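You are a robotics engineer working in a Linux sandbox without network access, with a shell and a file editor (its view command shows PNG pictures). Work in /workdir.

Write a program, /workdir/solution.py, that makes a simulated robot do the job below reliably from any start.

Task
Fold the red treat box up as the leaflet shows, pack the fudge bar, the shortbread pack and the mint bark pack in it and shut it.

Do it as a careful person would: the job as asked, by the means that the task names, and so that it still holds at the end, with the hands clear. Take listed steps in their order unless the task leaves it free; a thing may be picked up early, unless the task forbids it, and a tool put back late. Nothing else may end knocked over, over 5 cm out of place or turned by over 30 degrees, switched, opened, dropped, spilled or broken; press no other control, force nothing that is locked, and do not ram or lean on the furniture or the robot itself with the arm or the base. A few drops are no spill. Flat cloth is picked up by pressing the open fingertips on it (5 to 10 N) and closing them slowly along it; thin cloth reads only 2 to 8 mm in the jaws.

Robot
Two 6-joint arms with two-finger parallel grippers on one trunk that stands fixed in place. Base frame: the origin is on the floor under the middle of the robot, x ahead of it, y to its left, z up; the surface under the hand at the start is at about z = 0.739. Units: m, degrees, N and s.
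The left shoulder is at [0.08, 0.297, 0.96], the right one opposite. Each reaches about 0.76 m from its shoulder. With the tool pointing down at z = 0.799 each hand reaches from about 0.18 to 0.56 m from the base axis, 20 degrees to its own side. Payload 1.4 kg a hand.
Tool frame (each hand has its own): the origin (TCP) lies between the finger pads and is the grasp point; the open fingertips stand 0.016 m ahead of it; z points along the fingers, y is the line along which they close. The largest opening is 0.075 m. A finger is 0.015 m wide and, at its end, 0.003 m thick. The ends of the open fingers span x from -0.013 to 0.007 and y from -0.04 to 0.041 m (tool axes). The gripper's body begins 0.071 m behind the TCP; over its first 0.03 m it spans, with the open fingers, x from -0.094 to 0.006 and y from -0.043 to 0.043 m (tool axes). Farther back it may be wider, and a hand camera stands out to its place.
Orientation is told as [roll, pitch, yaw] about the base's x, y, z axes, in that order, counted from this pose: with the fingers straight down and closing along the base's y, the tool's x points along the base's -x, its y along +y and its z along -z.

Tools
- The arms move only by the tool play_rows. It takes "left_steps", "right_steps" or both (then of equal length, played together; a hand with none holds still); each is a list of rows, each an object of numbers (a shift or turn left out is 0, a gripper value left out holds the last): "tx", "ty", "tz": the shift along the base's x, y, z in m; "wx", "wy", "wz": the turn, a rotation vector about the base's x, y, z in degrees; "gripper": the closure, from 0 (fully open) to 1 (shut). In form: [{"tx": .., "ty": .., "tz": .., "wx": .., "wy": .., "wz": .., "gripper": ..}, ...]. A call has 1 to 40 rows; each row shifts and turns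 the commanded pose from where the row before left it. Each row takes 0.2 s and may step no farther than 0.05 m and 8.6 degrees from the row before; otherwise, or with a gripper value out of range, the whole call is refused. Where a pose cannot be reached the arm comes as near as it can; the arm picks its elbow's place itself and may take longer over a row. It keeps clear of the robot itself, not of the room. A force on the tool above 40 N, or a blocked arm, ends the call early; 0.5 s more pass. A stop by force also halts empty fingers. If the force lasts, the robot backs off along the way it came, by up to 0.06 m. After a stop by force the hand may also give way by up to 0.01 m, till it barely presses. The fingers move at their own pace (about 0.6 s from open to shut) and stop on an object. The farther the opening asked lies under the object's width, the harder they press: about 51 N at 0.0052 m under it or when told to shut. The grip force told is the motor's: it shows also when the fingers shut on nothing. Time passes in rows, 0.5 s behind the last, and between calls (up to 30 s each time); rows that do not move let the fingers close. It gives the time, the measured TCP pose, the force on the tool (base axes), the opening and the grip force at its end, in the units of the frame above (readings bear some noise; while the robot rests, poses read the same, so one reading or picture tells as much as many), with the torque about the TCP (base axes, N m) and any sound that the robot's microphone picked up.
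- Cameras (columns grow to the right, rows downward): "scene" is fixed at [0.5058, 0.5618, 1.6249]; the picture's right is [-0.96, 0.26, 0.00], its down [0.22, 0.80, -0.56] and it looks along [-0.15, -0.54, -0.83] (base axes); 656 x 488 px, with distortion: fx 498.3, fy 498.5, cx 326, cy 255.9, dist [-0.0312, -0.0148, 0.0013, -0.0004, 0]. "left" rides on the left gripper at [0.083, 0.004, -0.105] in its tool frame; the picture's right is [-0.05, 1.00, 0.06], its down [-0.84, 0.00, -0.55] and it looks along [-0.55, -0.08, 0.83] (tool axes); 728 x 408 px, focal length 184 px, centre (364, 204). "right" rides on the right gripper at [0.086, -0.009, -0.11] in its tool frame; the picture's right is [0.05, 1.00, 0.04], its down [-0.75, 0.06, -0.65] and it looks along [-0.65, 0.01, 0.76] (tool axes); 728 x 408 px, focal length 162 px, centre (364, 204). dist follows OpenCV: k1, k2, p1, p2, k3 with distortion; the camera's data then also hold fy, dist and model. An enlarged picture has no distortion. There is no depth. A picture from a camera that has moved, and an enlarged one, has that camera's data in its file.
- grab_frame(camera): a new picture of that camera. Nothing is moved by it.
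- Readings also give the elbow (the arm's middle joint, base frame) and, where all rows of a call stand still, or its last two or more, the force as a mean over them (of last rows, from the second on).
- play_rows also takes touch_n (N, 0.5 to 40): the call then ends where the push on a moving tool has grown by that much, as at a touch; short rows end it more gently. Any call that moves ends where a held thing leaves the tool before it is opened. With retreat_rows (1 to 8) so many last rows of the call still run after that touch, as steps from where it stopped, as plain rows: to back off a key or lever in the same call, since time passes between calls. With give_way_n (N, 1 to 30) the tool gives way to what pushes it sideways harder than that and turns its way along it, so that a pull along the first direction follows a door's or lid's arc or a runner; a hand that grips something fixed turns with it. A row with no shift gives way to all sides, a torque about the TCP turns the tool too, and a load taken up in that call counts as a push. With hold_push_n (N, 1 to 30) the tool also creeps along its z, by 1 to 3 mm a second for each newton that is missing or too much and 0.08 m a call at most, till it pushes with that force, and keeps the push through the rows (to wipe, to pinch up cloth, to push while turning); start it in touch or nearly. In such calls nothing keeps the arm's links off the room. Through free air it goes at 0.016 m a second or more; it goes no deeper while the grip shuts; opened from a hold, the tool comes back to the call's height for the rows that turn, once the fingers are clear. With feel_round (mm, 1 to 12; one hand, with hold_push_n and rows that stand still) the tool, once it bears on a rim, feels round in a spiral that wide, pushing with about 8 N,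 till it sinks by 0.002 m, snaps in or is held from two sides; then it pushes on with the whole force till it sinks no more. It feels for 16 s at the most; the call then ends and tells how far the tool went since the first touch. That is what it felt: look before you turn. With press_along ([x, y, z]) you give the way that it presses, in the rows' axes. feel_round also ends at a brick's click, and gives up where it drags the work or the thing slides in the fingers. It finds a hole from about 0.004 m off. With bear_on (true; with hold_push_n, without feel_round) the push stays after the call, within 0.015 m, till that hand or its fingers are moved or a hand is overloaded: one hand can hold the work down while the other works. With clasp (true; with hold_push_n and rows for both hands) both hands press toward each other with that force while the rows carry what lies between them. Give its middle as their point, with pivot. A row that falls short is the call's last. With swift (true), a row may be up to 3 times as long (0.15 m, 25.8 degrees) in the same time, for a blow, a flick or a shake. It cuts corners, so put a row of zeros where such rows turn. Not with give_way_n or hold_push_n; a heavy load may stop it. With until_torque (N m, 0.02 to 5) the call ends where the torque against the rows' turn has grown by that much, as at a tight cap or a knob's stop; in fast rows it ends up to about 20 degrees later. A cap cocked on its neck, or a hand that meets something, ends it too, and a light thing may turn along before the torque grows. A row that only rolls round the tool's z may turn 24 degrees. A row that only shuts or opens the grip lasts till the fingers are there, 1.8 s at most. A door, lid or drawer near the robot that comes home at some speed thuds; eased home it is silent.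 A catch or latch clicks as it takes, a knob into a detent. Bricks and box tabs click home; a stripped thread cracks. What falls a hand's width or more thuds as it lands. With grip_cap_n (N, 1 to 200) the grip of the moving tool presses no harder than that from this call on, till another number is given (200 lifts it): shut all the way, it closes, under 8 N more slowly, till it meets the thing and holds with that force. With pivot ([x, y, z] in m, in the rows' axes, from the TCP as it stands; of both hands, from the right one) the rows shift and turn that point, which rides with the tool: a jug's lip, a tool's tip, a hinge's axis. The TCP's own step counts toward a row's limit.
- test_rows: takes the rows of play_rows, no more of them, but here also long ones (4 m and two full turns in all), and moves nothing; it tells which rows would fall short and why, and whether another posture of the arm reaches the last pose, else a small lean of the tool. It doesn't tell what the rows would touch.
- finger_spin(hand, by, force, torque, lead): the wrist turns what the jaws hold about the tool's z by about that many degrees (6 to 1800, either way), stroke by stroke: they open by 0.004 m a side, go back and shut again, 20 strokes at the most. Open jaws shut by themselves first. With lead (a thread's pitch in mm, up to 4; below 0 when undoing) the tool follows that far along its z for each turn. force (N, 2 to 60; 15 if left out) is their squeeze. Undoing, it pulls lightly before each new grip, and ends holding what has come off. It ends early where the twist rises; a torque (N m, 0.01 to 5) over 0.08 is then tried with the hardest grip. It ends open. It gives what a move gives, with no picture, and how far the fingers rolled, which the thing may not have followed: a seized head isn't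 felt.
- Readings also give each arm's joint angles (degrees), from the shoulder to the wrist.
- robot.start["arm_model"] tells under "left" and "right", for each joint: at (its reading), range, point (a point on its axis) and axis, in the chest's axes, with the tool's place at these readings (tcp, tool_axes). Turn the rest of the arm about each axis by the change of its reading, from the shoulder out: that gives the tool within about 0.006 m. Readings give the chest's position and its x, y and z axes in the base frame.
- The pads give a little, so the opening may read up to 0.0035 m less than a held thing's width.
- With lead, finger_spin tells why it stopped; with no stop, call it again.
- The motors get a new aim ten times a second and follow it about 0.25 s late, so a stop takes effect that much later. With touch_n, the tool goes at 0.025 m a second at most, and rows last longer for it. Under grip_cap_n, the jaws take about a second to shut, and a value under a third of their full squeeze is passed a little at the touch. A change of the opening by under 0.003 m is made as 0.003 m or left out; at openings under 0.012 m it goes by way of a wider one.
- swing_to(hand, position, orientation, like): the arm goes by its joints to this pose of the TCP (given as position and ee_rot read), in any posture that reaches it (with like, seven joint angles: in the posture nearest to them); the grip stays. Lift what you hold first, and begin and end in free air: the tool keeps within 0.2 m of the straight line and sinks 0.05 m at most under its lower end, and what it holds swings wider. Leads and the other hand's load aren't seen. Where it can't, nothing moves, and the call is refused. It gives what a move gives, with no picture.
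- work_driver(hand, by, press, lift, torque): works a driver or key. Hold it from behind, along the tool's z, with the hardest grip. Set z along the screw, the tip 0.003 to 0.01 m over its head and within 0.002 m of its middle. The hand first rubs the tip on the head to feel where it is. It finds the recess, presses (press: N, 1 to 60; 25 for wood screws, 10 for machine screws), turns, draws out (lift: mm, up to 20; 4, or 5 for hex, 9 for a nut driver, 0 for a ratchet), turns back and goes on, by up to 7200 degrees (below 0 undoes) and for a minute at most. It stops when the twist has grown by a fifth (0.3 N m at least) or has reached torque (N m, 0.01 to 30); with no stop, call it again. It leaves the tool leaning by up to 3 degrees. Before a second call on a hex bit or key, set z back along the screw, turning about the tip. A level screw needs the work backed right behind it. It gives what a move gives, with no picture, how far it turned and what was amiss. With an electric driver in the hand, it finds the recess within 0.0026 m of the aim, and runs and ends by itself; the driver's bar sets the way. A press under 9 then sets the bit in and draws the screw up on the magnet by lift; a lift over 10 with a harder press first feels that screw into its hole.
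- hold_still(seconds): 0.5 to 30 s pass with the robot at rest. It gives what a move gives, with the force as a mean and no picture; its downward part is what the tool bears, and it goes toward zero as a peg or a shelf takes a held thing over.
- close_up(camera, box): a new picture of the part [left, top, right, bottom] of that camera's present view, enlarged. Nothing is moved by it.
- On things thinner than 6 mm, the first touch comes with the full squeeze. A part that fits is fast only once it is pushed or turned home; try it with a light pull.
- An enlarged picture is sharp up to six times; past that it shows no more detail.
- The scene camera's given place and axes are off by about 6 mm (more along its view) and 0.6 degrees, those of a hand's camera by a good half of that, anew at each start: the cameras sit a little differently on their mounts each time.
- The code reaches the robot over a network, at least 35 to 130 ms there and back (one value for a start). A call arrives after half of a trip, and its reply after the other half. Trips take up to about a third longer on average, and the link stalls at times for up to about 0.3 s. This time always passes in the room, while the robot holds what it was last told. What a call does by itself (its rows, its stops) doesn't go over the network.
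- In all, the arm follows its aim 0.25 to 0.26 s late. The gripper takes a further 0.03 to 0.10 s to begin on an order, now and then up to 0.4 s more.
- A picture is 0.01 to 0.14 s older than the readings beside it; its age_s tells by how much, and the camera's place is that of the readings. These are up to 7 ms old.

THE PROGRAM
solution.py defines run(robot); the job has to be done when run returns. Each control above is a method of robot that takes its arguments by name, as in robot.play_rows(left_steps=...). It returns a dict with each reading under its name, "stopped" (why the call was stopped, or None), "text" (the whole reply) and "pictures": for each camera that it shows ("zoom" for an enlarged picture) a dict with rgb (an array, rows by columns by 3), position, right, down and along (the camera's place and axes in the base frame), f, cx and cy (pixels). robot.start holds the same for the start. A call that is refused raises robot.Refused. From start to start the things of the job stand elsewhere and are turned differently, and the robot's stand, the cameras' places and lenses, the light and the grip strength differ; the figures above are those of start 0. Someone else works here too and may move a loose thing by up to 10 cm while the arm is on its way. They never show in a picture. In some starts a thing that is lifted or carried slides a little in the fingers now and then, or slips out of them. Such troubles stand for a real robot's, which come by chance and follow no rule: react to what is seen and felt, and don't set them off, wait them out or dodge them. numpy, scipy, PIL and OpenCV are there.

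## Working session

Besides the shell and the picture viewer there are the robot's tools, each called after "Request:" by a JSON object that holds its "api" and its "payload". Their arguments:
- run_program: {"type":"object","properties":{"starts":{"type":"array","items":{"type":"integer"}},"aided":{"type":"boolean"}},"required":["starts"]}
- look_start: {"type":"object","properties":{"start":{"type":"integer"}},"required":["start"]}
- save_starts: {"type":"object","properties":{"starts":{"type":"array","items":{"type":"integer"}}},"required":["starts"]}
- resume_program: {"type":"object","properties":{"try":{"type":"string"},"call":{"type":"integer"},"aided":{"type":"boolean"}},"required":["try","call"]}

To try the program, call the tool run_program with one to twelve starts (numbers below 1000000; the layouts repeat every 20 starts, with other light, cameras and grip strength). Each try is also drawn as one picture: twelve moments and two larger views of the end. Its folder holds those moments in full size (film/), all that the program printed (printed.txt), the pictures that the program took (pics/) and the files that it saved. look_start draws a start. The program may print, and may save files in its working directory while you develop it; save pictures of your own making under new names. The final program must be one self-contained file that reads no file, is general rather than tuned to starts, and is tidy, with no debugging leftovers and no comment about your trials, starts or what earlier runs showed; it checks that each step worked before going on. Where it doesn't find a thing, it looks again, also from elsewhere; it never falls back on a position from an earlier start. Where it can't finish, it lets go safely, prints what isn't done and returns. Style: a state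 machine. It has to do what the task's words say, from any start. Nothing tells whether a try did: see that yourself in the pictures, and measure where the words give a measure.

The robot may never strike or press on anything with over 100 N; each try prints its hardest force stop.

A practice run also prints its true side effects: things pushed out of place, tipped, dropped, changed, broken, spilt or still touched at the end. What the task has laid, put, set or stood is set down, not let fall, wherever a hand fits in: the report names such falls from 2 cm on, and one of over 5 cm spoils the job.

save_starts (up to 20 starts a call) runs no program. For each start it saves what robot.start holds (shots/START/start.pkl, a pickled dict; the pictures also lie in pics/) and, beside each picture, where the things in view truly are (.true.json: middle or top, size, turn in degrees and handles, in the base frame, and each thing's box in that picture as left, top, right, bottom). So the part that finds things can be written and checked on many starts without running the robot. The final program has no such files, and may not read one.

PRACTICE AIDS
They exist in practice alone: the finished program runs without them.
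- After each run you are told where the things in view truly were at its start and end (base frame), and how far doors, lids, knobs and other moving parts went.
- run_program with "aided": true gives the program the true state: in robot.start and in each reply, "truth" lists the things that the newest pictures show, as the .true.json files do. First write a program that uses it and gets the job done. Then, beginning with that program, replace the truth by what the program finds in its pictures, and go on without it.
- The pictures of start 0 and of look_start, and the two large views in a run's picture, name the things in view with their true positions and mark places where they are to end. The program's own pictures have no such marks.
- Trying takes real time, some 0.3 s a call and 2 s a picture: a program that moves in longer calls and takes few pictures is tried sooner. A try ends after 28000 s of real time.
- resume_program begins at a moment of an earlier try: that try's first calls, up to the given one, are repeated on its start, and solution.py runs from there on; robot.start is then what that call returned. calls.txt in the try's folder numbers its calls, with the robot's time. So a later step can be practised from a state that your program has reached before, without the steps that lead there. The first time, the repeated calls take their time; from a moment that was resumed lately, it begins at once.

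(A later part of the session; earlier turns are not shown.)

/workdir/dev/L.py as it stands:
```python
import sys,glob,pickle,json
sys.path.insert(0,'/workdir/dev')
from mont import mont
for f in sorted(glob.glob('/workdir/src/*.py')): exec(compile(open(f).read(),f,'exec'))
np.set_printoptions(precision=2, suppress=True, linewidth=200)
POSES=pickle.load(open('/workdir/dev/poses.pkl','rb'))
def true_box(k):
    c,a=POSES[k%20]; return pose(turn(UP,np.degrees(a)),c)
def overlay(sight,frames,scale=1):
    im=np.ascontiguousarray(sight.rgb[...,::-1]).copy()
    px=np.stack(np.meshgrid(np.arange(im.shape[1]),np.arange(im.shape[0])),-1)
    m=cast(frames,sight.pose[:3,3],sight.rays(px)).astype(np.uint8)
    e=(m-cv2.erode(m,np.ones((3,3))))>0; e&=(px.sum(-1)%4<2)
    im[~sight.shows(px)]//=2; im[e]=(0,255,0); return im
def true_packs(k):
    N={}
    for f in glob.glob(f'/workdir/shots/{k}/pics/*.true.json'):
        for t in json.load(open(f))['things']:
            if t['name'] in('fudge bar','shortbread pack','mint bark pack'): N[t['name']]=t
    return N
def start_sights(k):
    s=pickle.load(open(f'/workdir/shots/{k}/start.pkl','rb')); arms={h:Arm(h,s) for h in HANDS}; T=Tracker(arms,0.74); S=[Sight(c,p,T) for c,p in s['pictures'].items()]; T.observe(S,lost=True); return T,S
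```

```bash
cd /workdir && sed -n 1,370p src/i_steps.py
```

```text
def side_of(name):
    return 1 if name.endswith('+') else -1


class Step:
    """One step of the job: plan() only reckons; act() moves the robot and looks at what came of it."""
    tries = 3

    def __init__(self, bench, title, outcome=()):
        self.bench, self.title, self.outcome = bench, title, dict(outcome)
        self.tried = self.troubles = self.remedies = 0

    def angle(self, crease):
        return self.bench.tracker.angles[crease]

    def prepare(self):
        """Finds out what plan() needs to know."""

    def remedy(self, agenda):
        """Steps that make this one possible."""
        return rearrangement(self.bench, [step for step in agenda if step.outcome])


class Pinch:
    """One round of a fold. One fingertip pins the card down inside the crease; the other one, beyond
    the flap's edge, is tilted up and closed so that it takes the edge along."""
    PRESS = 22

    def __init__(self, fold, shift, start, tilt):
        self.fold, self.start, self.tilt, self.flat = fold, start, tilt, start < 7
        self.frame = fold.crease @ pose(None, [0, shift, 0])
        self.out = self.frame[:3, 0]
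        self.level, self.pull = (-3, 5) if self.flat else (-1, 3)
        self.inset = min(69 - fold.length * cos(start) - HALF_CARD * sin(start), fold.length + 1)
        self.pin = apply(self.frame, [-self.inset, 0, 0])
        self.slip = np.zeros(3)

    def key(self, height=HALF_CARD, pull=0, press=0, tilt=None, angle=None, opening=75, speed=0.04, squeeze=0):
        return Key(self.pin + self.slip + UP * height, opening, -pull * self.out - press * UP,
                   turn(-self.frame[:3, 1], self.level if tilt is None else tilt), self.out,
                   {self.fold.name: self.start if angle is None else angle}, speed, squeeze)

    def strut(self, tilt, squeeze=0):
        """The key at a tilt, with the jaws as wide as the flap that is caught between them allows."""
        length = self.fold.length
        rise = sin(self.start - self.level) + self.inset * (sin(tilt) - sin(self.level)) / length
        against_jaws = min(asin(rise), max(70, self.start))
        opening = min(75, self.inset * cos(tilt) + length * cos(against_jaws) + HALF_CARD * sin(against_jaws))
        return self.key(HALF_CARD, self.pull, self.PRESS, tilt, tilt + against_jaws, opening, 0.02, squeeze)

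    def closed(self):
        """The key at which the fully tilted jaws have bent the flap as far as they should."""
        tilt, length, inset = self.tilt, self.fold.length, self.inset - self.slip @ self.out
        most = 86 + tilt if inset * sin(tilt) < 17 else 90 + tilt + asin((inset * cos(tilt) - 2) / length)
        angle = min(self.fold.overbend, most)
        opening = (inset * sin(angle) + 3) / sin(angle - tilt) if angle > 90 + tilt else \
            inset * cos(tilt) + length * cos(angle - tilt) + HALF_CARD
        return self.key(HALF_CARD, 4, self.PRESS, tilt, angle, opening, squeeze=1)


class Fold(Step):
    """Folds a flap up from the table with one hand. Card springs back, so it takes some rounds."""
    tries = 18

    def __init__(self, bench, title, name, crease, length, shifts, goal, enough, tilt=36):
        super().__init__(bench, title, {name: enough + 2})
        self.name, self.length, self.shifts, self.enough, self.tilt = name, length, shifts, enough, tilt
        self.crease = pose(turn(UP, crease[2]), [*crease[:2], 0])
        self.overbend = min(goal / 0.64 + 24, 172)
        self.starts, self.attitudes = [], []

    def done(self):
        near_misses = sum(start > 0.75 * self.enough for start in self.starts)
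        return self.angle(self.name) > self.enough * (1 - 0.025 * near_misses)

    def plan(self, scene):
        attitudes, cost, roles = across(self.crease[:3, 0], (0, -10, -20, -30)), np.tile([0.0, 1, 2, 4], 2), []
        for attitude, gain in zip(self.attitudes, np.diff(self.starts + [scene.angles[self.name]])):
            if gain < 2:
                cost += 2 * np.isclose(attitudes, attitude).all(axis=(1, 2))
        for less, shift in itertools.product((0, 4, 8, 12), self.shifts):
            pinch = Pinch(self, shift, max(scene.angles[self.name], 0), self.tilt - less)
            if scene.supports([pinch.pin]):
                keys = [pinch.key(62, tilt=5), pinch.key(pull=pinch.pull, press=pinch.PRESS), pinch.strut(pinch.tilt), pinch.closed()]
                roles.append(Role(keys, attitudes, cost + abs(shift) / 50 + 1.5 * less, (self.name, 'top', 'front ear+', 'front ear-'), 70, pinch))
        return self.bench.planner.solo(scene, roles)

    def act(self, work):
        bench, pinch = self.bench, work.role.stroke
        target = work.role.keys[0].stop(bench.tracker.box, work.attitude).pose
        way = gap(bench.arms[work.hand].tip_pose(), target)
        if np.linalg.norm(way[:3]) < 0.04 and np.linalg.norm(way[3:]) < 0.3:
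            bench.reach(work)
        else:
            bench.approach(work)
        self.tried += 1
        self.starts.append(pinch.start)
        self.attitudes.append(work.attitude)
        bench.do(work, pinch.key(8, speed=0.08), settle=2)
        landed = self.pin_place(work)
        with suppress(Trouble):
            bench.do(work, pinch.key(-1, speed=0.02), pinch.key(press=pinch.PRESS))
            if self.tried == 1:
                bench.tracker.touch(work.hand)
            landed = self.pin_place(work)
            bench.do(work, pinch.strut(pinch.level, 12)._replace(force=-pinch.PRESS * UP),
                     grip_cap_n=12 if pinch.flat else 4, rest=4 if pinch.flat else 7)
            if pinch.flat:
                self.break_crease(work, pinch)
            else:
                self.bend_on(work, pinch)
        pinch.slip = self.pin_place(work) - landed
        jaws = (inverse(bench.tracker.box) @ bench.arms[work.hand].tip_pose())[:3, 1]
        tilt = min(pinch.tilt, asin(jaws[2] * np.sign(jaws @ pinch.out)))
        bench.do(work, pinch.key(press=14, tilt=tilt, opening=bench.arms[work.hand].opening / MM),
                 pinch.key(press=14, tilt=8), pinch.key(tilt=8), pinch.key(62, tilt=8, speed=0.08), grip_cap_n=200)
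        bench.tracker.expect({self.name: min(1.5 * pinch.start + 15, self.enough + 4)})

    def doubts(self):
        ears = [name for name in CREASES if PANELS[name][0] == self.name and self.angle(self.name) > 60]
        return [{self.name: (0, self.enough + 35)}] + [{ear: (-60, 16)} for ear in ears]

    def pin_place(self, work):
        arm = self.bench.arms[work.hand]
        T = inverse(self.bench.tracker.box) @ arm.tip_pose()
        return (T[:3, 3] - T[:3, 1] * np.sign(T[:3, 1] @ work.role.stroke.out) * arm.opening / 2) / MM * [1, 1, 0]

    def break_crease(self, work, pinch):
        """Tilts so slowly that the jaws, under their capped force, never lose the edge."""
        keys = [pinch.strut(tilt, 12) for tilt in np.linspace(pinch.level, pinch.tilt, 10)]
        stride = (pinch.tilt - pinch.level) / 9
        shares = stride / 12 - np.diff([key.opening for key in keys])
        seconds = np.maximum(1, np.floor(shares / shares.sum() * 43)) * Rig.ROW_S
        self.bench.do(work, keys[0])
        self.bench.do(work, *[key._replace(speed=math.radians(stride) * 0.12 / s) for key, s in zip(keys[1:], seconds)])

    def bend_on(self, work, pinch):
        """Tilts with the jaws just on the edge, then closes them bit by bit while the flap gives way."""
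        arm, caught = self.bench.arms[work.hand], self.pin_place(work)
        if pinch.start > 35:
            pinch.inset = (pinch.frame[:3, 3] - caught) @ pinch.out
        else:
            pinch.inset += arm.opening / MM + 1.5 - pinch.strut(pinch.level).opening
        arm.jaws = arm.opening
        self.bench.do(work, *[pinch.strut(tilt, 2.5) for tilt in np.linspace(pinch.level, pinch.tilt, 7)[1:]], grip_cap_n=200)
        before, tilted = np.inf, self.pin_place(work)
        while pinch.closed().opening + 2 < arm.opening / MM < before - 2:
            before = arm.opening / MM
            inset = pinch.inset - (self.pin_place(work) - caught) @ pinch.out
            if before > inset * cos(pinch.tilt) + self.length * cos(50):
                break
            pinch.slip = self.pin_place(work) - tilted
            key = pinch.closed()
            self.bench.do(work, key._replace(opening=max(before - 12, key.opening)), rest=3, grip_cap_n=18)


def side_holds(scene, name, places, lean, cost=0.0):
    """Roles that clamp a side wall, leaning out a little, and press it on the table."""
    sign, wide = side_of(name), min(75, 22 + 98 * abs(cos(scene.angles[name] + lean)))

    def key(v, height, opening, press=0, out=lean):
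        turned = turn([0, sign, 0], out)
        return Key([sign * 86.5, v, 0] + turned[:, 2] * height, opening, -press * UP, turned,
                   angles={} if opening else {name: 90 - out})
    return [Role([key(v, 75, wide), key(v, 24, wide), key(v, 24, 0), key(v, 24, 0, 12, 0), key(v, 24, 0, 12)],
                 across([1, 0, 0], (0, 15, -15, 30, -30, -45)), np.tile([0, 0.5, 0.5, 2, 2, 4], 2) + cost + 2 * (abs(v) < 30),
                 (name, 'front ear' + name[-1], 'back ear' + name[-1]), 90)
            for v in places if scene.supports([(sign * 75, v, 0)])]


def hold_side(bench, part):
    keys = part.role.keys
    bench.approach(part)
    bench.do(part, keys[1], settle=2)
    bench.do(part, keys[2], grip_cap_n=200, rest=3)
    bench.do(part, keys[-1])


FLOOR_HOLDS = [Role([Key((u, -52, 75)), Key((u, -52, 10)), Key((u, -52, 2), force=(0, 0, -18), speed=0.02)],
                    ANY_WAY[::2], abs(u) / 40 + 3 * (1 + ANY_WAY[::2, 2, 2])) for u in (-40, 0, 40)]


def hold_floor(bench, part):
    _, near, pressed = part.role.keys
    bench.approach(part)
    bench.do(part, near, pressed._replace(force=(0, 0, -3)), pressed)


def leave_floor(bench, part):
    above, near, pressed = part.role.keys
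    bench.do(part, pressed._replace(force=(0, 0, 0)), near, above)


class Ear(Step):
    """One hand holds a side wall; a fingertip of the other sweeps its ear far in, so that it rests square."""

    def __init__(self, bench, title, name):
        super().__init__(bench, title, {name: 82})
        self.name = name

    def done(self):
        return self.angle(self.name) > 78 - 4 * self.tried

    def key(self, angle, scene, up=0, now=None, push=0.0):
        T = panel_poses({**scene.angles, self.name: angle})[self.name]
        at = np.array([side_of(self.name) * 113, -128 if 'front' in self.name else 128, -6]) * MM
        return Key(apply(T, at) / MM + UP * up, force=T[:3, 2] * push, angles={self.name: angle if now is None else now}, speed=0.05)

    def plan(self, scene):
        start = scene.angles[self.name]
        arc = [self.key(angle, scene, push=angle / 103) for angle in np.linspace(start, 155, 7)]
        keys = [self.key(start - 35, scene, 45, start), self.key(start - 35, scene, 0, start), *arc,
                self.key(115, scene), self.key(85, scene), self.key(68, scene, 0, 90), self.key(68, scene, 45, 90)]
        upright = ANY_WAY[overhang(ANY_WAY, unit(arc[-1].force * [1, 1, 0])) < 12]
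        sweep = Role(keys[:2] + arc[3::3] + keys[-1:], upright, 4 * (1 + upright[:, 2, 2]), (self.name,), stroke=keys)
        places = (70, 40, 10) if 'front' in self.name else (-70, -40, -10, 10)
        return self.bench.planner.duet(scene, [sweep], side_holds(scene, PANELS[self.name][0], places, 3))

    def act(self, work, holder):
        bench, keys = self.bench, work.role.stroke
        hold_side(bench, holder)
        bench.approach(work)
        self.tried += 1
        bench.do(work, *keys[1:9], rest=1)
        bench.do(work, *keys[9:])
        bench.tracker.expect(self.outcome)
        bench.let_go(holder.hand)

    def doubts(self):
        return [{self.name: (-50, 130)}]


class Roll:
    """The stroke that raises the front wall, rolls the inner wall over the ears and presses its tabs home."""
    LEAN = 22

    def __init__(self, sign, raised, bent):
        self.sign = sign
        if raised + bent < 45:
            edge = self.wall_point(raised, bent, 47, -HALF_CARD)
            self.down = [self.key(edge + [0, -25, 25], raised, bent, -36), self.key([0, edge[1] - 10, 0], raised, bent, -36)]
            self.rise = [self.key([0, edge[1] + 8, 0], raised, bent, -36, (2, 0))]
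        else:
            self.down = [self.key(self.wall_point(raised, bent, 28, -35) + UP * 30, raised, bent, -30),
                         self.key(self.wall_point(raised, bent, 28, -16), raised, bent, -30)]
            self.rise = []
        self.rise += [self.face(wall, max(bent, fold), reach, tilt, force) for wall, fold, reach, tilt, force in (
            (8, 22, 32, -36, (2, 1)), (20, 34, 30, -36, (2, 1.5)), (40, 30, 28, -34, (1.5, 0.7)),
            (60, 28, 28, -30, (1.5, 0.3)), (78, 28, 28, -28, (1.5, 0))) if wall > min(raised, 70)]
        self.over = [self.face(90, max(bent, 35), 28, -28, (1, 0), 6)]
        self.over += [self.span(*values) for values in (
            (42, 28, -120, -28, (1, -1), 12), (65, 28, -114, -28, (1, -3), 18), (90, 29, -108, -26, (0.5, -4)),
            (110, 31, -102, -22, (0, -4)), (130, 32, -96, -14, (0, -3)), (145, 38, -94, -6, (-1, -4))) if values[0] > bent - 10]
        self.over += [self.key([0, -69, 10], 90, 160, 0, (-1, -4), self.LEAN, 25)]
        self.role = Role([*self.down, self.rise[-1], self.span(90, 29, -108, -26, (0.5, -4)), self.over[-1],
                          self.palm(25, squeeze=10), self.palm(0, 24, height=115)],
                         across([0, -sign, 0], [0])[:1], 0.0,
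                         ('front', 'top', 'inner', 'front ear+', 'front ear-', 'side+', 'side-'), 110, self)

    @staticmethod
    def wall_point(raised, bent, reach, off):
        T = panel_poses({'front': raised, 'top': bent / 2, 'inner': bent / 2})['inner']
        return apply(T, np.array([0, -147.5 - reach, off]) * MM) / MM

    def key(self, at, raised, bent, tilt, force=(0, 0), lean=0, opening=0):
        return Key(np.add(at, [self.sign * 50, 0, 0]), opening, (0, *force), turn([-1, 0, 0], tilt) @ turn([0, -self.sign, 0], lean),
                   (0, -1, 0), {'front': raised, 'top': bent / 2, 'inner': bent / 2}, 0.03)

    def face(self, raised, bent, reach, tilt, force, lean=0):
        """The shut fingers on the inner wall's outer face."""
        return self.key(self.wall_point(raised, bent, reach, -4), raised, bent, tilt, force, lean)

    def span(self, bent, reach, outside, tilt, force, lean=LEAN):
        """One finger on the inner wall, the other one outside the front wall."""
        at = self.wall_point(90, bent, reach, -3)
        return self.key(at, 90, bent, tilt, force, lean, min(75, (at[1] - outside) / cos(tilt)))

    def palm(self, press, opening=10, squeeze=0, height=52):
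        """The jaws round the double wall, and the corner of the gripper's body on its top."""
        return Key((-69 * self.sign, -88.2, height), opening, -press * UP, turn([0, -self.sign, 0], self.LEAN),
                   angles={'front': 90, 'top': 90, 'inner': 90}, speed=0.03, squeeze=squeeze, contact=(-94, 0, -83))


class Front(Step):
    tries = 4

    def __init__(self, bench):
        locked = 'front', 'top', 'inner', 'front ear+', 'front ear-', 'side+', 'side-'
        super().__init__(bench, 'raise the front wall and roll the inner wall over', dict.fromkeys(locked, 90))
        self.clicked = False

    def done(self):
        locked = self.angle('front') > 82 and self.angle('top') + self.angle('inner') > 165
        if locked:
            self.bench.tracker.firm = self.outcome
        return locked

    def plan(self, scene):
        angles = scene.angles
        rolls = [Roll(sign, max(angles['front'], 0), angles['top'] + angles['inner']).role
                 for sign in (1, -1) if scene.supports([(-69 * sign, -88, 0)])]
        holds = [role for held, free in (('side+', 'side-'), ('side-', 'side+')) if angles[free] > min(84, angles[held] - 1)
                 for role in side_holds(scene, held, (75, 45), 4, 0.5 * (angles[held] > angles[free]))]
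        return self.bench.planner.duet(scene, rolls, holds)

    def act(self, work, holder):
        bench, roll = self.bench, work.role.stroke
        hold_side(bench, holder)
        bench.approach(work)
        self.tried += 1
        bench.do(work, roll.down[1], settle=2)
        bench.do(work, *roll.rise)
        bench.do(holder, holder.role.keys[3])
        clicks = bench.rig.clicks
        for key in roll.over:
            bench.do(work, key)
        for _ in range(3):
            with suppress(Trouble):
                bench.do(work, roll.palm(2, squeeze=10), rest=3)
                bench.do(work, roll.palm(25, squeeze=10), roll.palm(25, 12), rest=3)
            if bench.rig.clicks >= clicks + 2:
                break
        self.clicked = bench.rig.clicks > clicks
        bench.do(work, roll.palm(0, 12), roll.palm(0, 24), roll.palm(0, 24, height=115)._replace(speed=0.06))
        bench.tracker.expect(self.outcome)
        bench.let_go(holder.hand)

    def doubts(self):
        if self.clicked:
            return [{'front': (40, 96)}]
        return [{'front': (0, 96), 'top': (0, 96), 'inner': (0, 96)}]


class Lift(Step):
    """Breaks the back wall's crease: one hand holds the floor down, the other lifts the lid by a wing."""

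    def __init__(self, bench):
        super().__init__(bench, 'crease the back wall', {'back': 16})

    def done(self):
        return self.angle('back') + self.angle('lid') > 9

    def plan(self, scene):
        def key(name, back, opening=0, up=0, push=0.0):
            angles = {'back': back, 'lid': 0, name: 90}
            poses = panel_poses(angles)
            at = apply(poses[name], np.array([side_of(name) * 111.2, 270, 0]) * MM) / MM
            return Key(at + UP * up, opening, poses['lid'][:3, 2] * push, angles=angles, contact=(0, 0, -7))
        roles, start = [], max(scene.angles['back'] + scene.angles['lid'], 0)
        for name in ('wing+', 'wing-'):
            wide = min(75, 22 + 82 * abs(cos(scene.angles[name])))
            keys = [key(name, start, wide, 50), key(name, start, wide), key(name, start),
                    *(key(name, back, push=1.5) for back in np.linspace(13, 62, 5)),
                    key(name, 40), key(name, 18), key(name, 18, wide), key(name, 18, wide, 50)]
            roles.append(Role(keys, across([1, 0, 0], [0])[:1], 0.0, (name, 'flap', 'lid'), 80))
        return self.bench.planner.duet(scene, roles, FLOOR_HOLDS)

    def act(self, work, holder):
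        bench, keys = self.bench, work.role.keys
        hold_floor(bench, holder)
        bench.approach(work)
        self.tried += 1
        bench.do(work, keys[1], settle=2)
        bench.do(work, keys[2], grip_cap_n=14, rest=4)
        bench.do(work, *keys[3:8])
        bench.do(work, *keys[8:10])
        bench.do(work, *keys[10:], grip_cap_n=200)
        bench.tracker.expect(self.outcome)
```

```bash
cd /workdir && sed -n 371,700p src/i_steps.py
```

```text
        leave_floor(bench, holder)

    def doubts(self):
        return [{'back': (0, 60)}]


def lid_key(back, lid, from_edge=20, push=0.0, off=0, up=0, speed=0.05):
    """The shut fingers behind the lid: under its edge while it lies back, on its outer face once it stands."""
    T = panel_poses({'back': back, 'lid': lid})['lid']
    low = from_edge > 100
    turned = turn([1, 0, 0], np.interp(back + lid, [20, 70, 110, 160], [-42, -34 - 22 * low, -20, -15]))
    if back + lid < 80 and not low:
        at = apply(T, np.array([0, 315, -2]) * MM) / MM + turned @ [0, 4 + off, -from_edge]
    else:
        at = apply(T, np.array([0, 314 - from_edge, -4 - off]) * MM) / MM
    return Key(at + UP * up, 0, T[:3, 2] * push, turned, angles={'back': back, 'lid': lid}, speed=speed)


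def lid_role(keys, stroke):
    return Role(keys, across([0, 1, 0], (0, 15, -15)), np.tile([0, 1, 1], 2), ('lid', 'flap', 'wing+', 'wing-'), 60, stroke)


class Stand(Step):
    """Pushes the back wall upright, and the lid a little beyond, while the other hand holds the floor down."""

    def __init__(self, bench):
        super().__init__(bench, 'raise the back wall', {'back': 38, 'lid': 8})

    def done(self):
        return self.tried > 0 and self.angle('back') + self.angle('lid') > 30

    def plan(self, scene):
        back, lid = scene.angles['back'], scene.angles['lid']
        up = [lid_key(back, lid, off=35, up=10), lid_key(back, lid, off=14)]
        for total, push in zip(np.linspace(back + lid + 5, 118, 8), [0.7] * 7 + [1.4]):
            up.append(lid_key(min(total - lid, 90), max(lid, total - 90), push=push))
        down = [lid_key(80, 15), lid_key(55, 12), lid_key(35, 10), lid_key(22, 5, off=10), lid_key(22, 5, off=35, up=10)]
        return self.bench.planner.duet(scene, [lid_role(up + down, (up, down))], FLOOR_HOLDS)

    def act(self, work, holder):
        bench, (up, down) = self.bench, work.role.stroke
        hold_floor(bench, holder)
        bench.approach(work)
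        self.tried += 1
        bench.do(work, *up[1:])
        bench.do(work, *down)
        bench.tracker.expect(self.outcome)
        leave_floor(bench, holder)

    def doubts(self):
        return [{'back': (5, 85), 'lid': (-5, 35)}]


class Shut(Step):
    """One hand pushes the lid over; an upright finger of the other steers its flap in like a shoehorn."""
    tries = 4
    AJAR = 69

    def __init__(self, bench):
        super().__init__(bench, 'shut the lid', {'back': 88, 'lid': 92, 'flap': 88})

    def done(self):
        return self.angle('back') > 80 and self.angle('back') + self.angle('lid') > 175 and self.angle('flap') > 70

    def horn(self, v, height=59, push=0.0, lean=12, speed=0.03):
        return Key((0, v, height), 0, (0, push, 0), turn([1, 0, 0], lean), angles={'back': 88, 'lid': self.AJAR}, speed=speed)

    @staticmethod
    def straddle(lid, push, forward=0.0, away=0):
        """One finger on the lid, and the other one behind the back wall, so that the box cannot slide away."""
        key = lid_key(90, lid, 117 - 0.18 * lid, push, off=-2.3, speed=0.05 if away else 0.02)
        return key._replace(at=key.at + [0, away / 3, away], opening=75, force=key.force + [0, -forward, 0],
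                            turned=turn([1, 0, 0], lid - 100), other=(0, 1, 0))

    def plan(self, scene):
        back, lid, tuck = scene.angles['back'], scene.angles['lid'], 0.075 * (100 - scene.angles['flap'])
        if lid < 28:
            path = (back, lid, 20), (back + 8, lid, 22), (65, lid + 3, 26), (85, lid + 8, 30), (90, lid + 18, 30), (90, 56, 24), (90, 62, 50)
        else:
            path = (back, lid, 135), (back + 8, lid, 135), (back / 2 + 49, lid, 135), (90, lid + 4, 135)
        over = [lid_key(*path[0], off=35, up=10), lid_key(*path[0], off=14)]
        over += [lid_key(*values, push=0.55 + values[2] / 150) for values in (*path[1:], (90, self.AJAR - 2, 102))]
        over += [over[-1]._replace(opening=75, other=(0, 1, 0), speed=0.025), self.straddle(self.AJAR, 1.3)]
        stop = [self.horn(-135, 60, lean=45), self.horn(-98, 34, lean=45)]
        sweep = [self.horn(-135, 62, lean=20, speed=0.06), self.horn(-125, lean=4, speed=0.06), self.horn(-100, push=tuck / 3, lean=4),
                 self.horn(-88, 61, 0.8 * tuck, lean=8), self.horn(-80, push=tuck), self.horn(-81, 55, 0.9 * tuck)]
        pusher = lid_role(over + over[-1:] * 5 + [self.straddle(90, 8)], over)
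        horn = Role(stop[:1] + stop[1:] * (len(over) - 1) + sweep, across([0, 1, 0], (0, -15)),
                    np.tile([0, 1], 2), ('flap', 'lid'), 80, (stop, sweep))
        return self.bench.planner.duet(scene, [pusher._replace(touches=(*pusher.touches, 'back'))], [horn], together=True)

    def act(self, work, horn):
        bench, over, (stop, sweep) = self.bench, work.role.stroke, horn.role.stroke
        bench.approach(horn)
        bench.do(horn, stop[1], settle=1)
        bench.reach(work)
        self.tried += 1
        bench.do(work, *over[1:], settle=2)
        bench.do(horn, stop[0], sweep[0])
        if any(self.tuck(work, horn, sweep) for _ in range(3)):
            bench.do_together((work, self.straddle(84, 4)), (horn, self.horn(-82, 70)), rest=2)
            bench.do_together((work, self.straddle(88, 5.5)), (horn, self.horn(-110, 100)))
            bench.tracker.expect(self.outcome)
            bench.park(horn.hand)
            bench.do(work, self.straddle(91, 16, 2), rest=2)
            bench.do(work, self.straddle(90, 0), self.straddle(90, 0, away=60))
        else:
            bench.do(work, *over[::-1])
            bench.tracker.expect({'back': 50, 'lid': 40})
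        bench.park(work.hand)

    def tuck(self, work, horn, sweep):
        """Sweeps the flap's edge over the front wall; it is in if the lid then yields to a light push."""
        bench = self.bench
        bench.do(horn, sweep[1], settle=2)
        bench.tracker.expect({'back': 90, 'lid': self.AJAR})
        bench.look([horn.hand])
        for key in sweep[2:]:
            forward = 0.8 * key.force[1]
            bench.do_together((work, self.straddle(self.AJAR, 1.3 + 0.3 * forward, forward)), (horn, key), rest=2)
            bench.rig.settle(work.hand, 0.003, tries=2)
            bench.rig.settle(horn.hand, 0.002, tries=2)
        for lid, push in ((74, 3), (78, 4.5), (82, 5.5), (85, 6 + self.tried / 2)):
            bench.do(work, self.straddle(lid, push, forward), rest=2)
        if bench.arms[work.hand].miss(work.attitude[1, 1] * np.array([0, -0.04, 0]))[2] < 0.006:
            return True
        bench.do(work, self.straddle(self.AJAR - 2, 1, forward), settle=2)
        bench.do_together((work, self.straddle(self.AJAR, 1.3)), (horn, sweep[0]))
        return False

    def doubts(self):
        return [{'back': (33, 93), 'lid': (2, 97)}, {'flap': (0, 100)}]


class Carry(Step):
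    """Takes a pack across its width, gently, and sets it down at one of the places that goals() offers."""
    tries = 6
    WIDTH = 41
    GRASPS = (0, 0, 0),

    def __init__(self, bench, title, name):
        super().__init__(bench, title)
        self.name = name

    def prepare(self):
        if self.name not in self.bench.packs:
            self.bench.seek_pack(self.name)

    def key(self, at, height, opening=WIDTH, cant=0, turned=np.eye(3), speed=0.06):
        return Key((*at[:2], height + opening / 2 * abs(sin(cant))), opening, turned=turned, speed=speed,
                   squeeze=opening * (opening == self.WIDTH), contact=(0, 0, -7))

    def plan(self, scene):
        T, rest = inverse(scene.box) @ scene.packs[self.name], scene.without(self.name, *scene.packed())
        leans, roles = np.array([0, 10, -10, 20, -20, 30, -30, -40, -48, -56, -63]), []
        for skew, cant, shift in self.GRASPS:
            at, held = T[:3, 3] / MM + shift * T[:3, 0], T[:3, :3] @ turn(UP, skew)
            jaws = held @ turn([1, 0, 0], cant)
            pick = Role([self.key(at, 75, 72), self.key(at, 10, 72 if skew else 64, cant), self.key(at, 10, cant=cant), self.key(at, 85)],
                        across(jaws[:, 1], leans, -jaws[:, 2]), np.tile(np.abs(leans) / 20, 2) + (abs(skew) + abs(cant) + abs(shift)) / 10)
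            hands = [hand for hand in HANDS if self.bench.planner.parts(rest, hand, pick)]
            for goal, cost in self.goals(scene, hands) if hands and len(roles) < 100 else ():
                for half_turn in (0, 180):
                    turned = goal[:3, :3] @ turn(UP, half_turn) @ held.T
                    to = goal[:3, 3] / MM + shift * turned @ T[:3, 0]
                    put = [self.key(to, height, opening, cant, turned, speed) for height, opening, speed in (
                        (85, self.WIDTH, 0.06), (23, self.WIDTH, 0.06), (10 + to[2], self.WIDTH, 0.02), (10 + to[2], 47, 0.02), (92, 47, 0.06))]
                    roles.append(Role(pick.keys + put, pick.attitudes, pick.cost + cost, ('back ear+', 'back ear-'), 60, held))
        return self.bench.planner.solo(rest, sorted(roles, key=lambda role: role.cost.min()))

    def act(self, work):
        bench, arm, keys = self.bench, self.bench.arms[work.hand], work.role.keys
        bench.reach(work)
        planned = bench.packs.pop(self.name)
        if not bench.spot_pack(self.name, work.hand, planned[:3, 3]):
            raise Trouble(f'the {self.name} is not where it was')
        shift = (bench.packs[self.name] - planned)[:3, 3] @ bench.tracker.box[:3, :3] * [1, 1, 0] / MM
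        twist = (heading(bench.packs[self.name]) - heading(planned) + 90) % 180 - 90
        if np.linalg.norm(shift) > 12 or abs(twist) > 5:
            raise Outdated
        keys = [key._replace(at=key.at + shift, turned=turn(UP, twist)) for key in keys[:4]] + keys[4:]
        self.tried += 1
        del bench.packs[self.name]
        bench.do(work, keys[1], settle=2)
        bench.do(work, keys[2], grip_cap_n=5, rest=8)
        self.check_grip(arm)
        bench.carried[work.hand] = keys[2].stop(bench.tracker.box, work.attitude).pose
        bench.do(work, keys[3], carrying=True, rest=1)
        self.check_grip(arm)
        corners = np.array(list(itertools.product((-0.042, 0, 0.042), (-0.01, 0.01), [0]))) @ work.role.stroke.T @ work.attitude
        above = arm.joints_for(keys[4].stop(bench.tracker.box, work.attitude).pose)[0]
        route = bench.planner.route(bench.scene, work.hand, above, arm.opening, corners - [0, 0, 0.007])
        bench.rig.swing(work.hand, route, 0.0, carrying=True)
        self.arrive(work)
        self.check_grip(arm)
        bench.do(work, keys[4], keys[5], settle=2, carrying=True)
        bench.do(work, keys[6], rest=1)
        del bench.carried[work.hand]
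        arm.jaws = arm.opening + 0.007
        bench.do(work, keys[7]._replace(opening=arm.jaws / MM), grip_cap_n=200, rest=2)
        bench.do(work, keys[8]._replace(opening=arm.jaws / MM))
        bench.spot_pack(self.name, work.hand, arm.tip_pose()[:3, 3], 0.08)

    def check_grip(self, arm):
        if not 0.03 < arm.opening < 0.056:
            raise Trouble(f'the {self.name} is not in the jaws')

    def arrive(self, work):
        """Makes sure of the place before the pack is lowered."""

    def doubts(self):
        return None


class Pack(Carry):
    SLOTS = 58, 8, -42

    def __init__(self, bench, name):
        super().__init__(bench, f'pack the {name}', name)

    def done(self):
        return self.name in self.bench.scene.packed()

    def goals(self, scene, hands):
        others = [(inverse(scene.box) @ T)[:2, 3] / MM for T in scene.without(self.name).packs.values()]
        slot = max(self.SLOTS, key=lambda v: min([math.dist((0, v), other) for other in others] + [40]))
        return [(pose(None, np.array([0, slot, 2]) * MM), 0.0)]

    def arrive(self, work):
        self.bench.look([work.hand])

    def remedy(self, agenda):
        return [SetAside(self.bench, self.name, footprint(self.bench.scene))]


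class SetAside(Carry):
    """Moves a pack to a free and handy place on the table, clear of the given points."""
    GRASPS = sorted(itertools.product((0, 22, -22, 38, -38), (0, 12, -12), (0, 20, -20)), key=lambda grasp: np.abs(grasp).sum())

    def __init__(self, bench, name, needed):
        super().__init__(bench, f'move the {name} aside', name)
        self.needed = KDTree(needed[:, :2])
        self.origin = bench.packs[name][:3, 3]

    def done(self):
        T = self.bench.packs.get(self.name)
        return self.tried > 0 and T is not None and np.linalg.norm(T[:3, 3] - self.origin) > 0.01 and pack_gap(T, self.needed) > 0.015

    def goals(self, scene, hands):
        room, goals = scene.room, []
        spots = Room.cells(room.level)[ndimage.distance_transform_edt(room.bare) * Room.CELL > 0.08]
        for hand in hands:
            ways = spots - self.bench.arms[hand].chain.root
            radius, azimuth = np.hypot(ways[:, 0], ways[:, 1]), np.arctan2(ways[:, 1], ways[:, 0])
            places = pose(spin(2, azimuth), spots)
            gaps = [pack_gap(places, self.needed)] + [pack_gap(places, KDTree(apply(T, PACK_SPINE)[:, :2])) - PACK_HALF[1]
                                                      for T in scene.without(self.name).packs.values()]
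            costs = (shortfall(np.min(gaps, axis=0) - 0.025, 0.025) + 30 * np.maximum(np.abs(radius - 0.4) - 0.07, 0)
                     + shortfall(1.2 - np.abs(azimuth), 0.6) + 6 * np.linalg.norm(spots - self.origin, axis=1))
            for _ in range(8):
                if np.isfinite(costs).any():
                    best = costs.argmin()
                    goals.append((inverse(scene.box) @ places[best] @ pose(None, UP * 2 * MM), costs[best]))
                    costs[np.linalg.norm(spots - spots[best], axis=1) < 0.04] = np.inf
        return goals

    def remedy(self, agenda):
        return []


class Drag(Step):
    """Takes the box by a raised side wall to where both hands can work on it."""

    def __init__(self, bench, goal):
        super().__init__(bench, 'draw the box into reach')
        self.goal = goal

    def done(self):
        miss = gap(self.bench.tracker.box, self.goal)
        return self.tried > 1 or self.tried > 0 and np.linalg.norm(miss[:2]) < 0.015 and abs(miss[5]) < 0.07

    def plan(self, scene):
        whole = inverse(scene.box) @ self.goal

        def key(name, v, share, reach, opening, lift=0):
            T = blend(np.eye(4), whole, share)
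            at = apply(T @ poses[name], np.array([side_of(name) * (86.5 + reach), v, 0]) * MM) / MM
            return Key(at + UP * lift, opening, turned=T[:3, :3])
        roles, poses = [], panel_poses(scene.angles)
        for v, name in itertools.product((60, 10, -45), raised_sides(scene)):
            wall = poses[name][:3, :3]
            keys = [key(name, v, 0, 75, 30), key(name, v, 0, 28, 30), key(name, v, 0, 28, 0),
                    *(key(name, v, share, 28, 0, 3) for share in np.linspace(0, 1, 4)),
                    key(name, v, 1, 28, 0), key(name, v, 1, 28, 30), key(name, v, 1, 75, 30)]
            roles.append(Role(keys, across(wall[:, 2], (0, 15, -15, 30, -30, -45), -side_of(name) * wall[:, 0]),
                              np.tile([0, 0.5, 0.5, 1.5, 1.5, 3], 2) + (60 - v) / 70, tuple(PANELS)))
        return self.bench.planner.solo(scene, roles)

    def act(self, work):
        bench, keys = self.bench, work.role.keys
        bench.approach(work)
        self.tried += 1
        bench.do(work, keys[1], settle=1)
        bench.do(work, keys[2], grip_cap_n=200, rest=2)
        if bench.arms[work.hand].opening < 0.0008:
            raise Trouble('the side wall is not in the jaws')
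        bench.do(work, *keys[3:-2])
        bench.do(work, *keys[-2:])
        bench.tracker.box = self.goal

    def doubts(self):
        return []

    def remedy(self, agenda):
        return []
```

```bash
cd /workdir && cat dev/tail.py dev/mk.py dev/ed.py dev/M.py; ls dev; ls; ls runs | tail -30
```

```text
import pickle, io, time, base64, zlib, traceback
OUT=open('out.txt','w')
def P(*a): print(' '.join(' '.join(str(x).split()) for x in a),file=OUT,flush=True)
def I(v): return '('+' '.join('%d'%round(k) for k in v)+')'
TN={'front wall':'front','wall top':'top','inner wall':'inner','back wall':'back','lid':'lid','lid flap':'flap'}
for a_,s_ in (('right','+'),('left','-')):
    TN.update({a_+' side':'side'+s_,a_+' front ear':'front ear'+s_,a_+' back ear':'back ear'+s_,a_+' lid wing':'wing'+s_})
def short(n): return ''.join(w[0] for w in n.split())+n[-1]*(n[-1] in '+-') if ' ' in n else n
def boxs(T): return I(np.r_[T[:2,3]*1000,heading(T)])
def tag(s): return type(s).__name__+':'+short(getattr(s,'name','_'))
class Spy:
    def __init__(s,robot): s.r=robot; s.start=robot.start; s.Refused=robot.Refused; s.n=0; s.angles={}; s.seen=[]; s.box=None; s.packs={}; s.tilt=0; s.time=0; s.shown={}; s.take(robot.start)
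    def __getattr__(s,name):
        def call(**k):
            s.n+=1; r=getattr(s.r,name)(**k); s.take(r); return r
        return call
    def take(s,r):
        T={t['name']:t for t in r.get('truth') or []}; s.seen=[]; s.time=r.get('time',s.time)
        for n,t in T.items():
            if n[14:] in TN: s.angles[TN[n[14:]]]=t['now']; s.seen.append(TN[n[14:]])
            if n in PACK_HUES: s.packs[n]=pose(turn(UP,t['yaw']),t['centre'])
        if 'red treat box' in T: t=T['red treat box']; s.box=pose(turn(UP,t['yaw']),t['centre']); s.tilt=t['tilt']
    def news(s):
        o=[]
        if s.box is not None and (s.shown.get('box') is None or np.abs(gap(s.box,s.shown['box'])*[1,1,1,.1,.1,.1]).max()>0.0019): s.shown['box']=s.box; o.append('B'+boxs(s.box))
        if s.tilt: o.append(f'tilt{s.tilt}')
        for k,v in s.angles.items():
            if abs(v-s.shown.get(k,0))>2.4: o.append(f"{short(k)}={v:.0f}"); s.shown[k]=v
        return o
class Pk(pickle.Pickler):
    def persistent_id(s,o):
        if isinstance(o,Spy): return 'SPY'
        if isinstance(o,type) and globals().get(o.__name__) is o and o.__module__==Rig.__module__: return o.__name__
class Un(pickle.Unpickler):
    def persistent_load(s,n): return globals()[n]
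Room.__getstate__=lambda s:(s.level,np.float16(s.heights),s.edges,s.bare)
Room.__setstate__=lambda s,v:s.__init__(v[0],np.float64(v[1]),*v[2:])
def dump(o,name):
    with open(name,'wb') as f: Pk(f).dump(o)
def slim(S):
    out=[]
    for s in S:
        c=Sight.__new__(Sight); c.__dict__={k:v for k,v in s.__dict__.items() if k!='cover'}; c.rgb=cv2.imencode('.jpg',s.rgb,[1,97,cv2.IMWRITE_JPEG_SAMPLING_FACTOR,cv2.IMWRITE_JPEG_SAMPLING_FACTOR_444])[1]; c.free=s.free.astype(bool); out.append(c)
    return out
def wrap(cls,name):
    def deco(f):
        old=getattr(cls,name); setattr(cls,name,lambda *a,**k:f(old,*a,**k))
    return deco
@wrap(Tracker,'observe')
def _(old,T,sights,doubts=(),**k):
    dump((T,slim(sights),doubts,k,SPY.box,SPY.angles),'look%03d.pkl'%SPY.n); t=time.process_time()
    fit=old(T,sights,doubts,**k); A=T.angles; D=[n for d in doubts for n in d]
    off=[f"{short(n)}~{A[n]:.0f}/{SPY.angles.get(n,0):.0f}"+'?'*(n not in SPY.seen)+'*'*bool(fit and not fit.shows(n)) for n in A if n in D or n in SPY.seen and abs(A[n]-SPY.angles[n])>4]
    P('  look',SPY.n,''.join(s.camera[0] for s in sights),*['%.2f'%f.share for f in T.fits],boxs(T.box),*off,'%.0fs'%(time.process_time()-t)); del T.fits; return fit
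@wrap(Bench,'note_pack')
def _(old,b,name,sights,*a):
    if len(sights)<4: dump((name,slim(sights),a,b.level,b.tracker.box,SPY.box,SPY.packs),'pack%03d.pkl'%SPY.n)
    r=old(b,name,sights,*a); o=[]
    if r and name in SPY.packs: E=inverse(b.tracker.box@inverse(SPY.box)@SPY.packs[name])@b.packs[name]; o=['err',boxs(E),'true',boxs(SPY.packs[name])]
    P('  pack',SPY.n,short(name),'%.2f'%b.match,boxs(b.packs[name]) if r else '-',*o); return r
def say(b,hands):
    B=b.tracker.box; o=[]
    for h in hands:
        a=b.arms[h]; o+=[h[0].upper()+I(apply(inverse(B),a.tip_pose()[:3,3])*1000),'e'+I(B[:3,:3].T@gap(a.tip_pose(a.aim),a.tip_pose())[:3]*1000),'F'+I(B[:3,:3].T@a.force)]+['o%.0f/%.0f'%(a.opening*1000,b.rig.reply[h+'_gripper_force'])]*int(0.001<a.opening<0.073)
    P('do',SPY.n,*o,*SPY.news())
@wrap(Bench,'do')
def _(old,b,part,*a,**k):
    try: old(b,part,*a,**k)
    finally: say(b,[part.hand])
@wrap(Bench,'do_together')
def _(old,b,*a,**k):
    try: old(b,*a,**k)
    finally: say(b,[p.hand for p,_ in a])
def print(*a,file=None,flush=False,_p=print):
    _p(*a,file=file,flush=flush)
    if file is None: P('PRINT',*a)
def run(robot):
    global SPY
    SPY=Spy(robot)
    if 'RES' in globals():
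        job=Job.__new__(Job); job.__dict__,left,SPY.n=Un(io.BytesIO(zlib.decompress(base64.b85decode(RES)))).load()
        job.agenda=leaflet(job.bench)[-left:]; state=job.choose
    else: job=Job(SPY); state=job.survey
    b=job.bench; b.overview.rgb=None; last=None
    if 'main' in globals(): state=main(job) or state
    while state:
        n=state.__name__; b.planner.why=[]; t=time.process_time()
        if n=='act':
            P('ACT',SPY.n,'t%d'%SPY.time,tag(job.agenda[0]),*[f'{p.hand[0].upper()}{I(p.role.keys[-1].at)}z{I(p.attitude[:,2]*100)}x{I(p.attitude[:,0]*100)}{p.merit:.0f}' for p in job.parts])
        if n=='plan' and job.agenda[0] is not last:
            last=job.agenda[0]; b.rig.reply={}; left=sum(not isinstance(s,(Drag,SetAside)) for s in job.agenda)
            dump(({**job.__dict__,'agenda':None,'parts':[]},left,SPY.n),'mark%03d.pkl'%SPY.n); P('MARK',SPY.n,tag(last))
            if globals().get('UNTIL','@') in tag(last): return
        try:
            state=state()
            if n=='survey': dump((slim(b.__dict__.pop('kept')),b.scene,SPY.box,SPY.packs),'survey.pkl')
            if n=='plan' and state!=job.act: P('  why',b.planner.why[-4:])
            if n=='rearrange': P('RE',*[tag(s)+(boxs(s.goal) if isinstance(s,Drag) else '') for s in job.agenda if isinstance(s,(Drag,SetAside))],'%ds'%(time.process_time()-t))
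        except (Trouble, robot.Refused) as trouble:
            print(f'Setback in {n}: {trouble}.'); state=None if n=='leave' else job.recover
        except Exception:
            P('CRASH',traceback.format_exc()[-900:]); return
    P('END',SPY.n,'t%d'%SPY.time,*[f'{short(k)}={v:.0f}' for k,v in SPY.angles.items()])
"""mk.py [run:call] [until=Tag] [extra.py] : build solution.py with the dev tail"""
import sys,glob,zlib,base64
s=''.join(open(f).read() for f in sorted(glob.glob('/workdir/src/*.py')))+open('/workdir/dev/tail.py').read()
for a in sys.argv[1:]:
    if a.startswith('until='): s+=f'UNTIL={a[6:]!r}\n'
    elif a.endswith('.py'): s+=open('/workdir/dev/'+a).read()
    else:
        r,c=a.split(':'); f,=glob.glob(f'/workdir/runs/{r}*/mark{int(c):03d}.pkl'); s+='RES=%r\n'%base64.b85encode(zlib.compress(open(f,'rb').read()))
compile(s,'solution.py','exec'); open('/workdir/solution.py','w').write(s); print(len(s))
def edit(name,*pairs):
    import glob
    p,=glob.glob(f'/workdir/src/{name}*.py') if '/' not in name else [name]; s=open(p).read()
    for a,b in zip(pairs[::2],pairs[1::2]):
        if '…' in a:
            h,t=a.split('…'); assert s.count(h)==1,(s.count(h),h); i=s.index(h); j=s.index(t,i+len(h))+len(t); s=s[:i]+b+s[j:]
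        else:
            assert s.count(a)==1,(s.count(a),a); s=s.replace(a,b)
    open(p,'w').write(s)
"""offline: load marks of real runs"""
import sys,io,glob
sys.path.insert(0,'/workdir/dev')
src=''.join(open(f).read() for f in sorted(glob.glob('/workdir/src/*.py')))+open('/workdir/dev/tail.py').read().replace("open('out.txt','w')","sys.stdout").replace("if file is None: P('PRINT',*a)","pass").replace("with open(name,'wb') as f: Pk(f).dump(o)","pass")
exec(src); SPY=None
np.set_printoptions(precision=2, suppress=True, linewidth=200)
def load(r,name): f,=glob.glob(f'/workdir/runs/{r}/{name}.pkl'); return Un(open(f,'rb')).load()
def mark(r,n):
    job=Job.__new__(Job); job.__dict__,left,_=load(r,'mark%03d'%n); job.agenda=leaflet(job.bench)[-left:]; return job
def fat(S):
    for s in S: s.rgb=cv2.imdecode(s.rgb,1); s.free=s.free.astype(np.float32); s.learn_colours(s.card,s.table)
    return S
L.py
M.py
a.png
all.sh
all.txt
b.png
body.pkl
brief.py
cal1.pkl
cal1.py
cal11.pkl
cal12.pkl
cal18.pkl
cal2.py
cal3.py
cal4.py
calvals.py
colfit.py
dry.py
e1.py
e10.py
e11.py
e12.py
e13.py
e14.py
e15.py
e16.py
e17.py
e18.py
e19.py
e2.py
e20.py
e3.py
e4.py
e5.py
e6.py
e7.py
e8.py
e9.py
ed.py
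folds.py
fr.py
fr2.py
geo.py
go.sh
m0.png
m1.png
mk.py
mock.py
mont.py
old_arm.py
old_kin.py
outline.py
p1.py
p2.py
p3.py
plot.py
poses.pkl
probe.py
rect.py
scan.py
show.sh
sol_072.py
src_076
src_v1
sum.sh
t.py
t2.py
t3.py
t4.py
t5.py
tail.py
tail0.py
touch.py
v1.py
v2.py
v3.py
v4.py
why.py
x0.py
x1.py
x2.py
dev
out.txt
pics
runs
shots
solution.py
src
start0
065_start1
066_start1
067_start1
068_start1
069_start1
070_start1
071_start1
072_start1
074_start2
074_start3
074_start30
074_start36
074_start8
074_start9
075_start1
076_start1
077_start19
077_start4
077_start7
077_start8
078_start8
079_start8
080_start8
081_start0
081_start2
081_start3
081_start4
081_start5
081_start7
082_start2
```

```bash
cd /workdir && cat dev/mock.py 2>/dev/null | head -200; cat dev/all.sh; cat dev/brief.py
```

```text
"""offline rehearsal: python3 dev/mock.py [-v] starts..."""
import sys,time,traceback; sys.path.insert(0,'/workdir/dev')
import L
from L import *
V='-v' in sys.argv
def I(v): return '('+' '.join('%d'%round(k) for k in v)+')'
L.I=I; L.P=lambda *a: print(*a) if V else None
class Robot:
    class Refused(Exception): pass
    def __init__(s,k): s.start=pickle.load(open(f'/workdir/shots/{k}/start.pkl','rb'))
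class W: pass
def send(self,rows,carrying=False,**o):
    W.rows+=len(rows); W.calls+=1+len(rows)//40
    for h,(T,op) in rows[-1].items():
        a=self.arms[h]; a.commanded=T; a.q=a.aim+a.push_torque(a.aim,a.push)*a.ERROR_MEAN[12:18]; a.reading=a.chain.forward(a.q)
        a.opening=op if op>0 else 0.041 if W.job.agenda and isinstance(W.job.agenda[0],Carry) and (o.get('grip_cap_n')==5 or h in W.job.bench.carried) else 0.003
    self.clicks+=1
Rig.send=send; Rig.anchor=lambda s,h:None
class F:
    def shows(s,c): return True
def look(self,hands,doubts=(),whole=False,**o): W.pics+=1+len(hands); return F(),[]
Bench.look=look
def spot(self,name,hand,near,reach=0.14):
    W.pics+=2
    if reach<0.1:
        r=W.job.parts[0].role; k=r.keys[6]; W.packs[name]=self.tracker.box@pose(k.turned@r.stroke,np.r_[k.at[:2],10]*MM)
    self.packs[name]=W.packs[name]; return True
Bench.spot_pack=spot
def seek(self,name):
    W.out.append('SEEK'); self.packs[name]=W.packs[name]; self.room=self.room.without(W.packs[name])
Bench.seek_pack=seek
def tag(s): return type(s).__name__[:5]+':'+''.join(w[0] for w in getattr(s,'name','').split())+(s.name[-1] if getattr(s,'name',' ')[-1] in '+-' else '')
def boxs(T): return I(np.r_[T[:2,3]*1000,heading(T)])
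def one(k):
    t0=time.time(); W.rows=W.calls=W.pics=0; W.out=o=[]; job=W.job=Job(Robot(k)); b=job.bench; state=job.survey; last=None; slow=0
    while state:
        n=state.__name__; t=time.time()
        try:
            if n=='act':
                s=tag(job.agenda[0]); m='%s%d'%(job.parts[0].hand[0].upper(),-sum(p.merit for p in job.parts))
                if s!=last: o.append(s+m)
                elif not o[-1].endswith(m): o[-1]+=','+m
                last=s
            b.planner.why=[]
            state=state()
            if n=='survey':
                W.packs={nm:b.tracker.box@inverse(true_box(k))@pose(turn(UP,t['yaw']),t['centre']) for nm,t in true_packs(k).items()}
                for nm in b.packs:
                    if nm not in W.packs or np.linalg.norm((b.packs[nm]-W.packs[nm])[:2,3])<0.02: W.packs[nm]=b.packs[nm]
                b.packs.update(W.packs); b.room=map_room(b.kept,b.scene); o.append(boxs(b.tracker.box))
            if n=='plan' and state!=job.act and V: print('why',tag(job.agenda[0]),b.planner.why[-8:])
            if n=='rearrange':
                o.append('[RE '+' '.join(tag(s)+(boxs(s.goal) if isinstance(s,Drag) else '') for s in job.agenda if isinstance(s,(Drag,SetAside)))+' %ds]'%(time.time()-t))
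                if V: print(getattr(rearrangement,'debug',None))
        except Trouble as e:
            o.append(f'!{n}:{e}!'); state=None if n=='leave' else job.recover
            if V: traceback.print_exc(limit=-3)
            if sum(x[0]=='!' for x in o)>2: break
    print(k,'OK' if job.agenda==[] else 'FAIL','%ds r%d c%d p%d'%(time.time()-t0,W.rows,W.calls,W.pics),*o,flush=True)
    return job
if __name__=='__main__':
    for k in sys.argv[1:]:
        if k[0]!='-': one(int(k))
#!/bin/bash
# dev/all.sh starts... : mock in two processes
export OMP_NUM_THREADS=1 OPENBLAS_NUM_THREADS=1
echo "$@" | tr ' ' '\n' | xargs -P2 -n1 timeout 400 python3 /workdir/dev/mock.py 2>&1 | grep -v '^Not done' > /workdir/dev/all.txt
"""brief.py run-prefix : one compact line per try"""
import sys,glob,re
for d in sorted(sum([glob.glob(f'/workdir/runs/{a}*') for a in sys.argv[1:]],[])):
    o=[]; last=None
    for l in open(d+'/out.txt'):
        w=l.split()
        if w[0]=='ACT':
            t=w[3].replace(':_','').replace('Fold:','').replace('Ear:','').replace('SetAside:','^').replace('Pack:','')
            if t!=last: o.append(f'|{w[1]} {t}')
            last=t
        elif w[0]=='look' and last:
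            m=re.search(r' '+re.escape(last)+r'~(-?\d+)/(-?\d+)',l); sh=[float(x) for x in w[3:7] if re.fullmatch(r'\d\.\d\d',x)]
            if max(sh)<=0.6: o.append('NOFIT')
            elif m: o.append(m[2] if abs(int(m[1])-int(m[2]))<6 else f'{m[1]}/{m[2]}')
            elif last in('Shut','Front'): o+=[x for x in w if '~' in x and abs(eval(re.search(r'~(-?\d+/-?\d+)',x)[1].replace('/','-')))>7]
        elif w[0]=='PRINT': o.append('['+l[6:90].strip().replace('Setback in ','')+']')
        elif w[0]=='NOTE': o+=['clk']*l.count('click')+['F40']*('limit' in l)+['OOR']*('reach' in l)+['THUD']*('thud' in l)
        elif w[0]=='CRASH': o.append(l[-330:])
        elif w[0]=='END': o+=w[:3]+[x for x in w[3:] if abs(int(x.split('=')[1])-90)>3]
    print(d[14:],*o,'\n')
```

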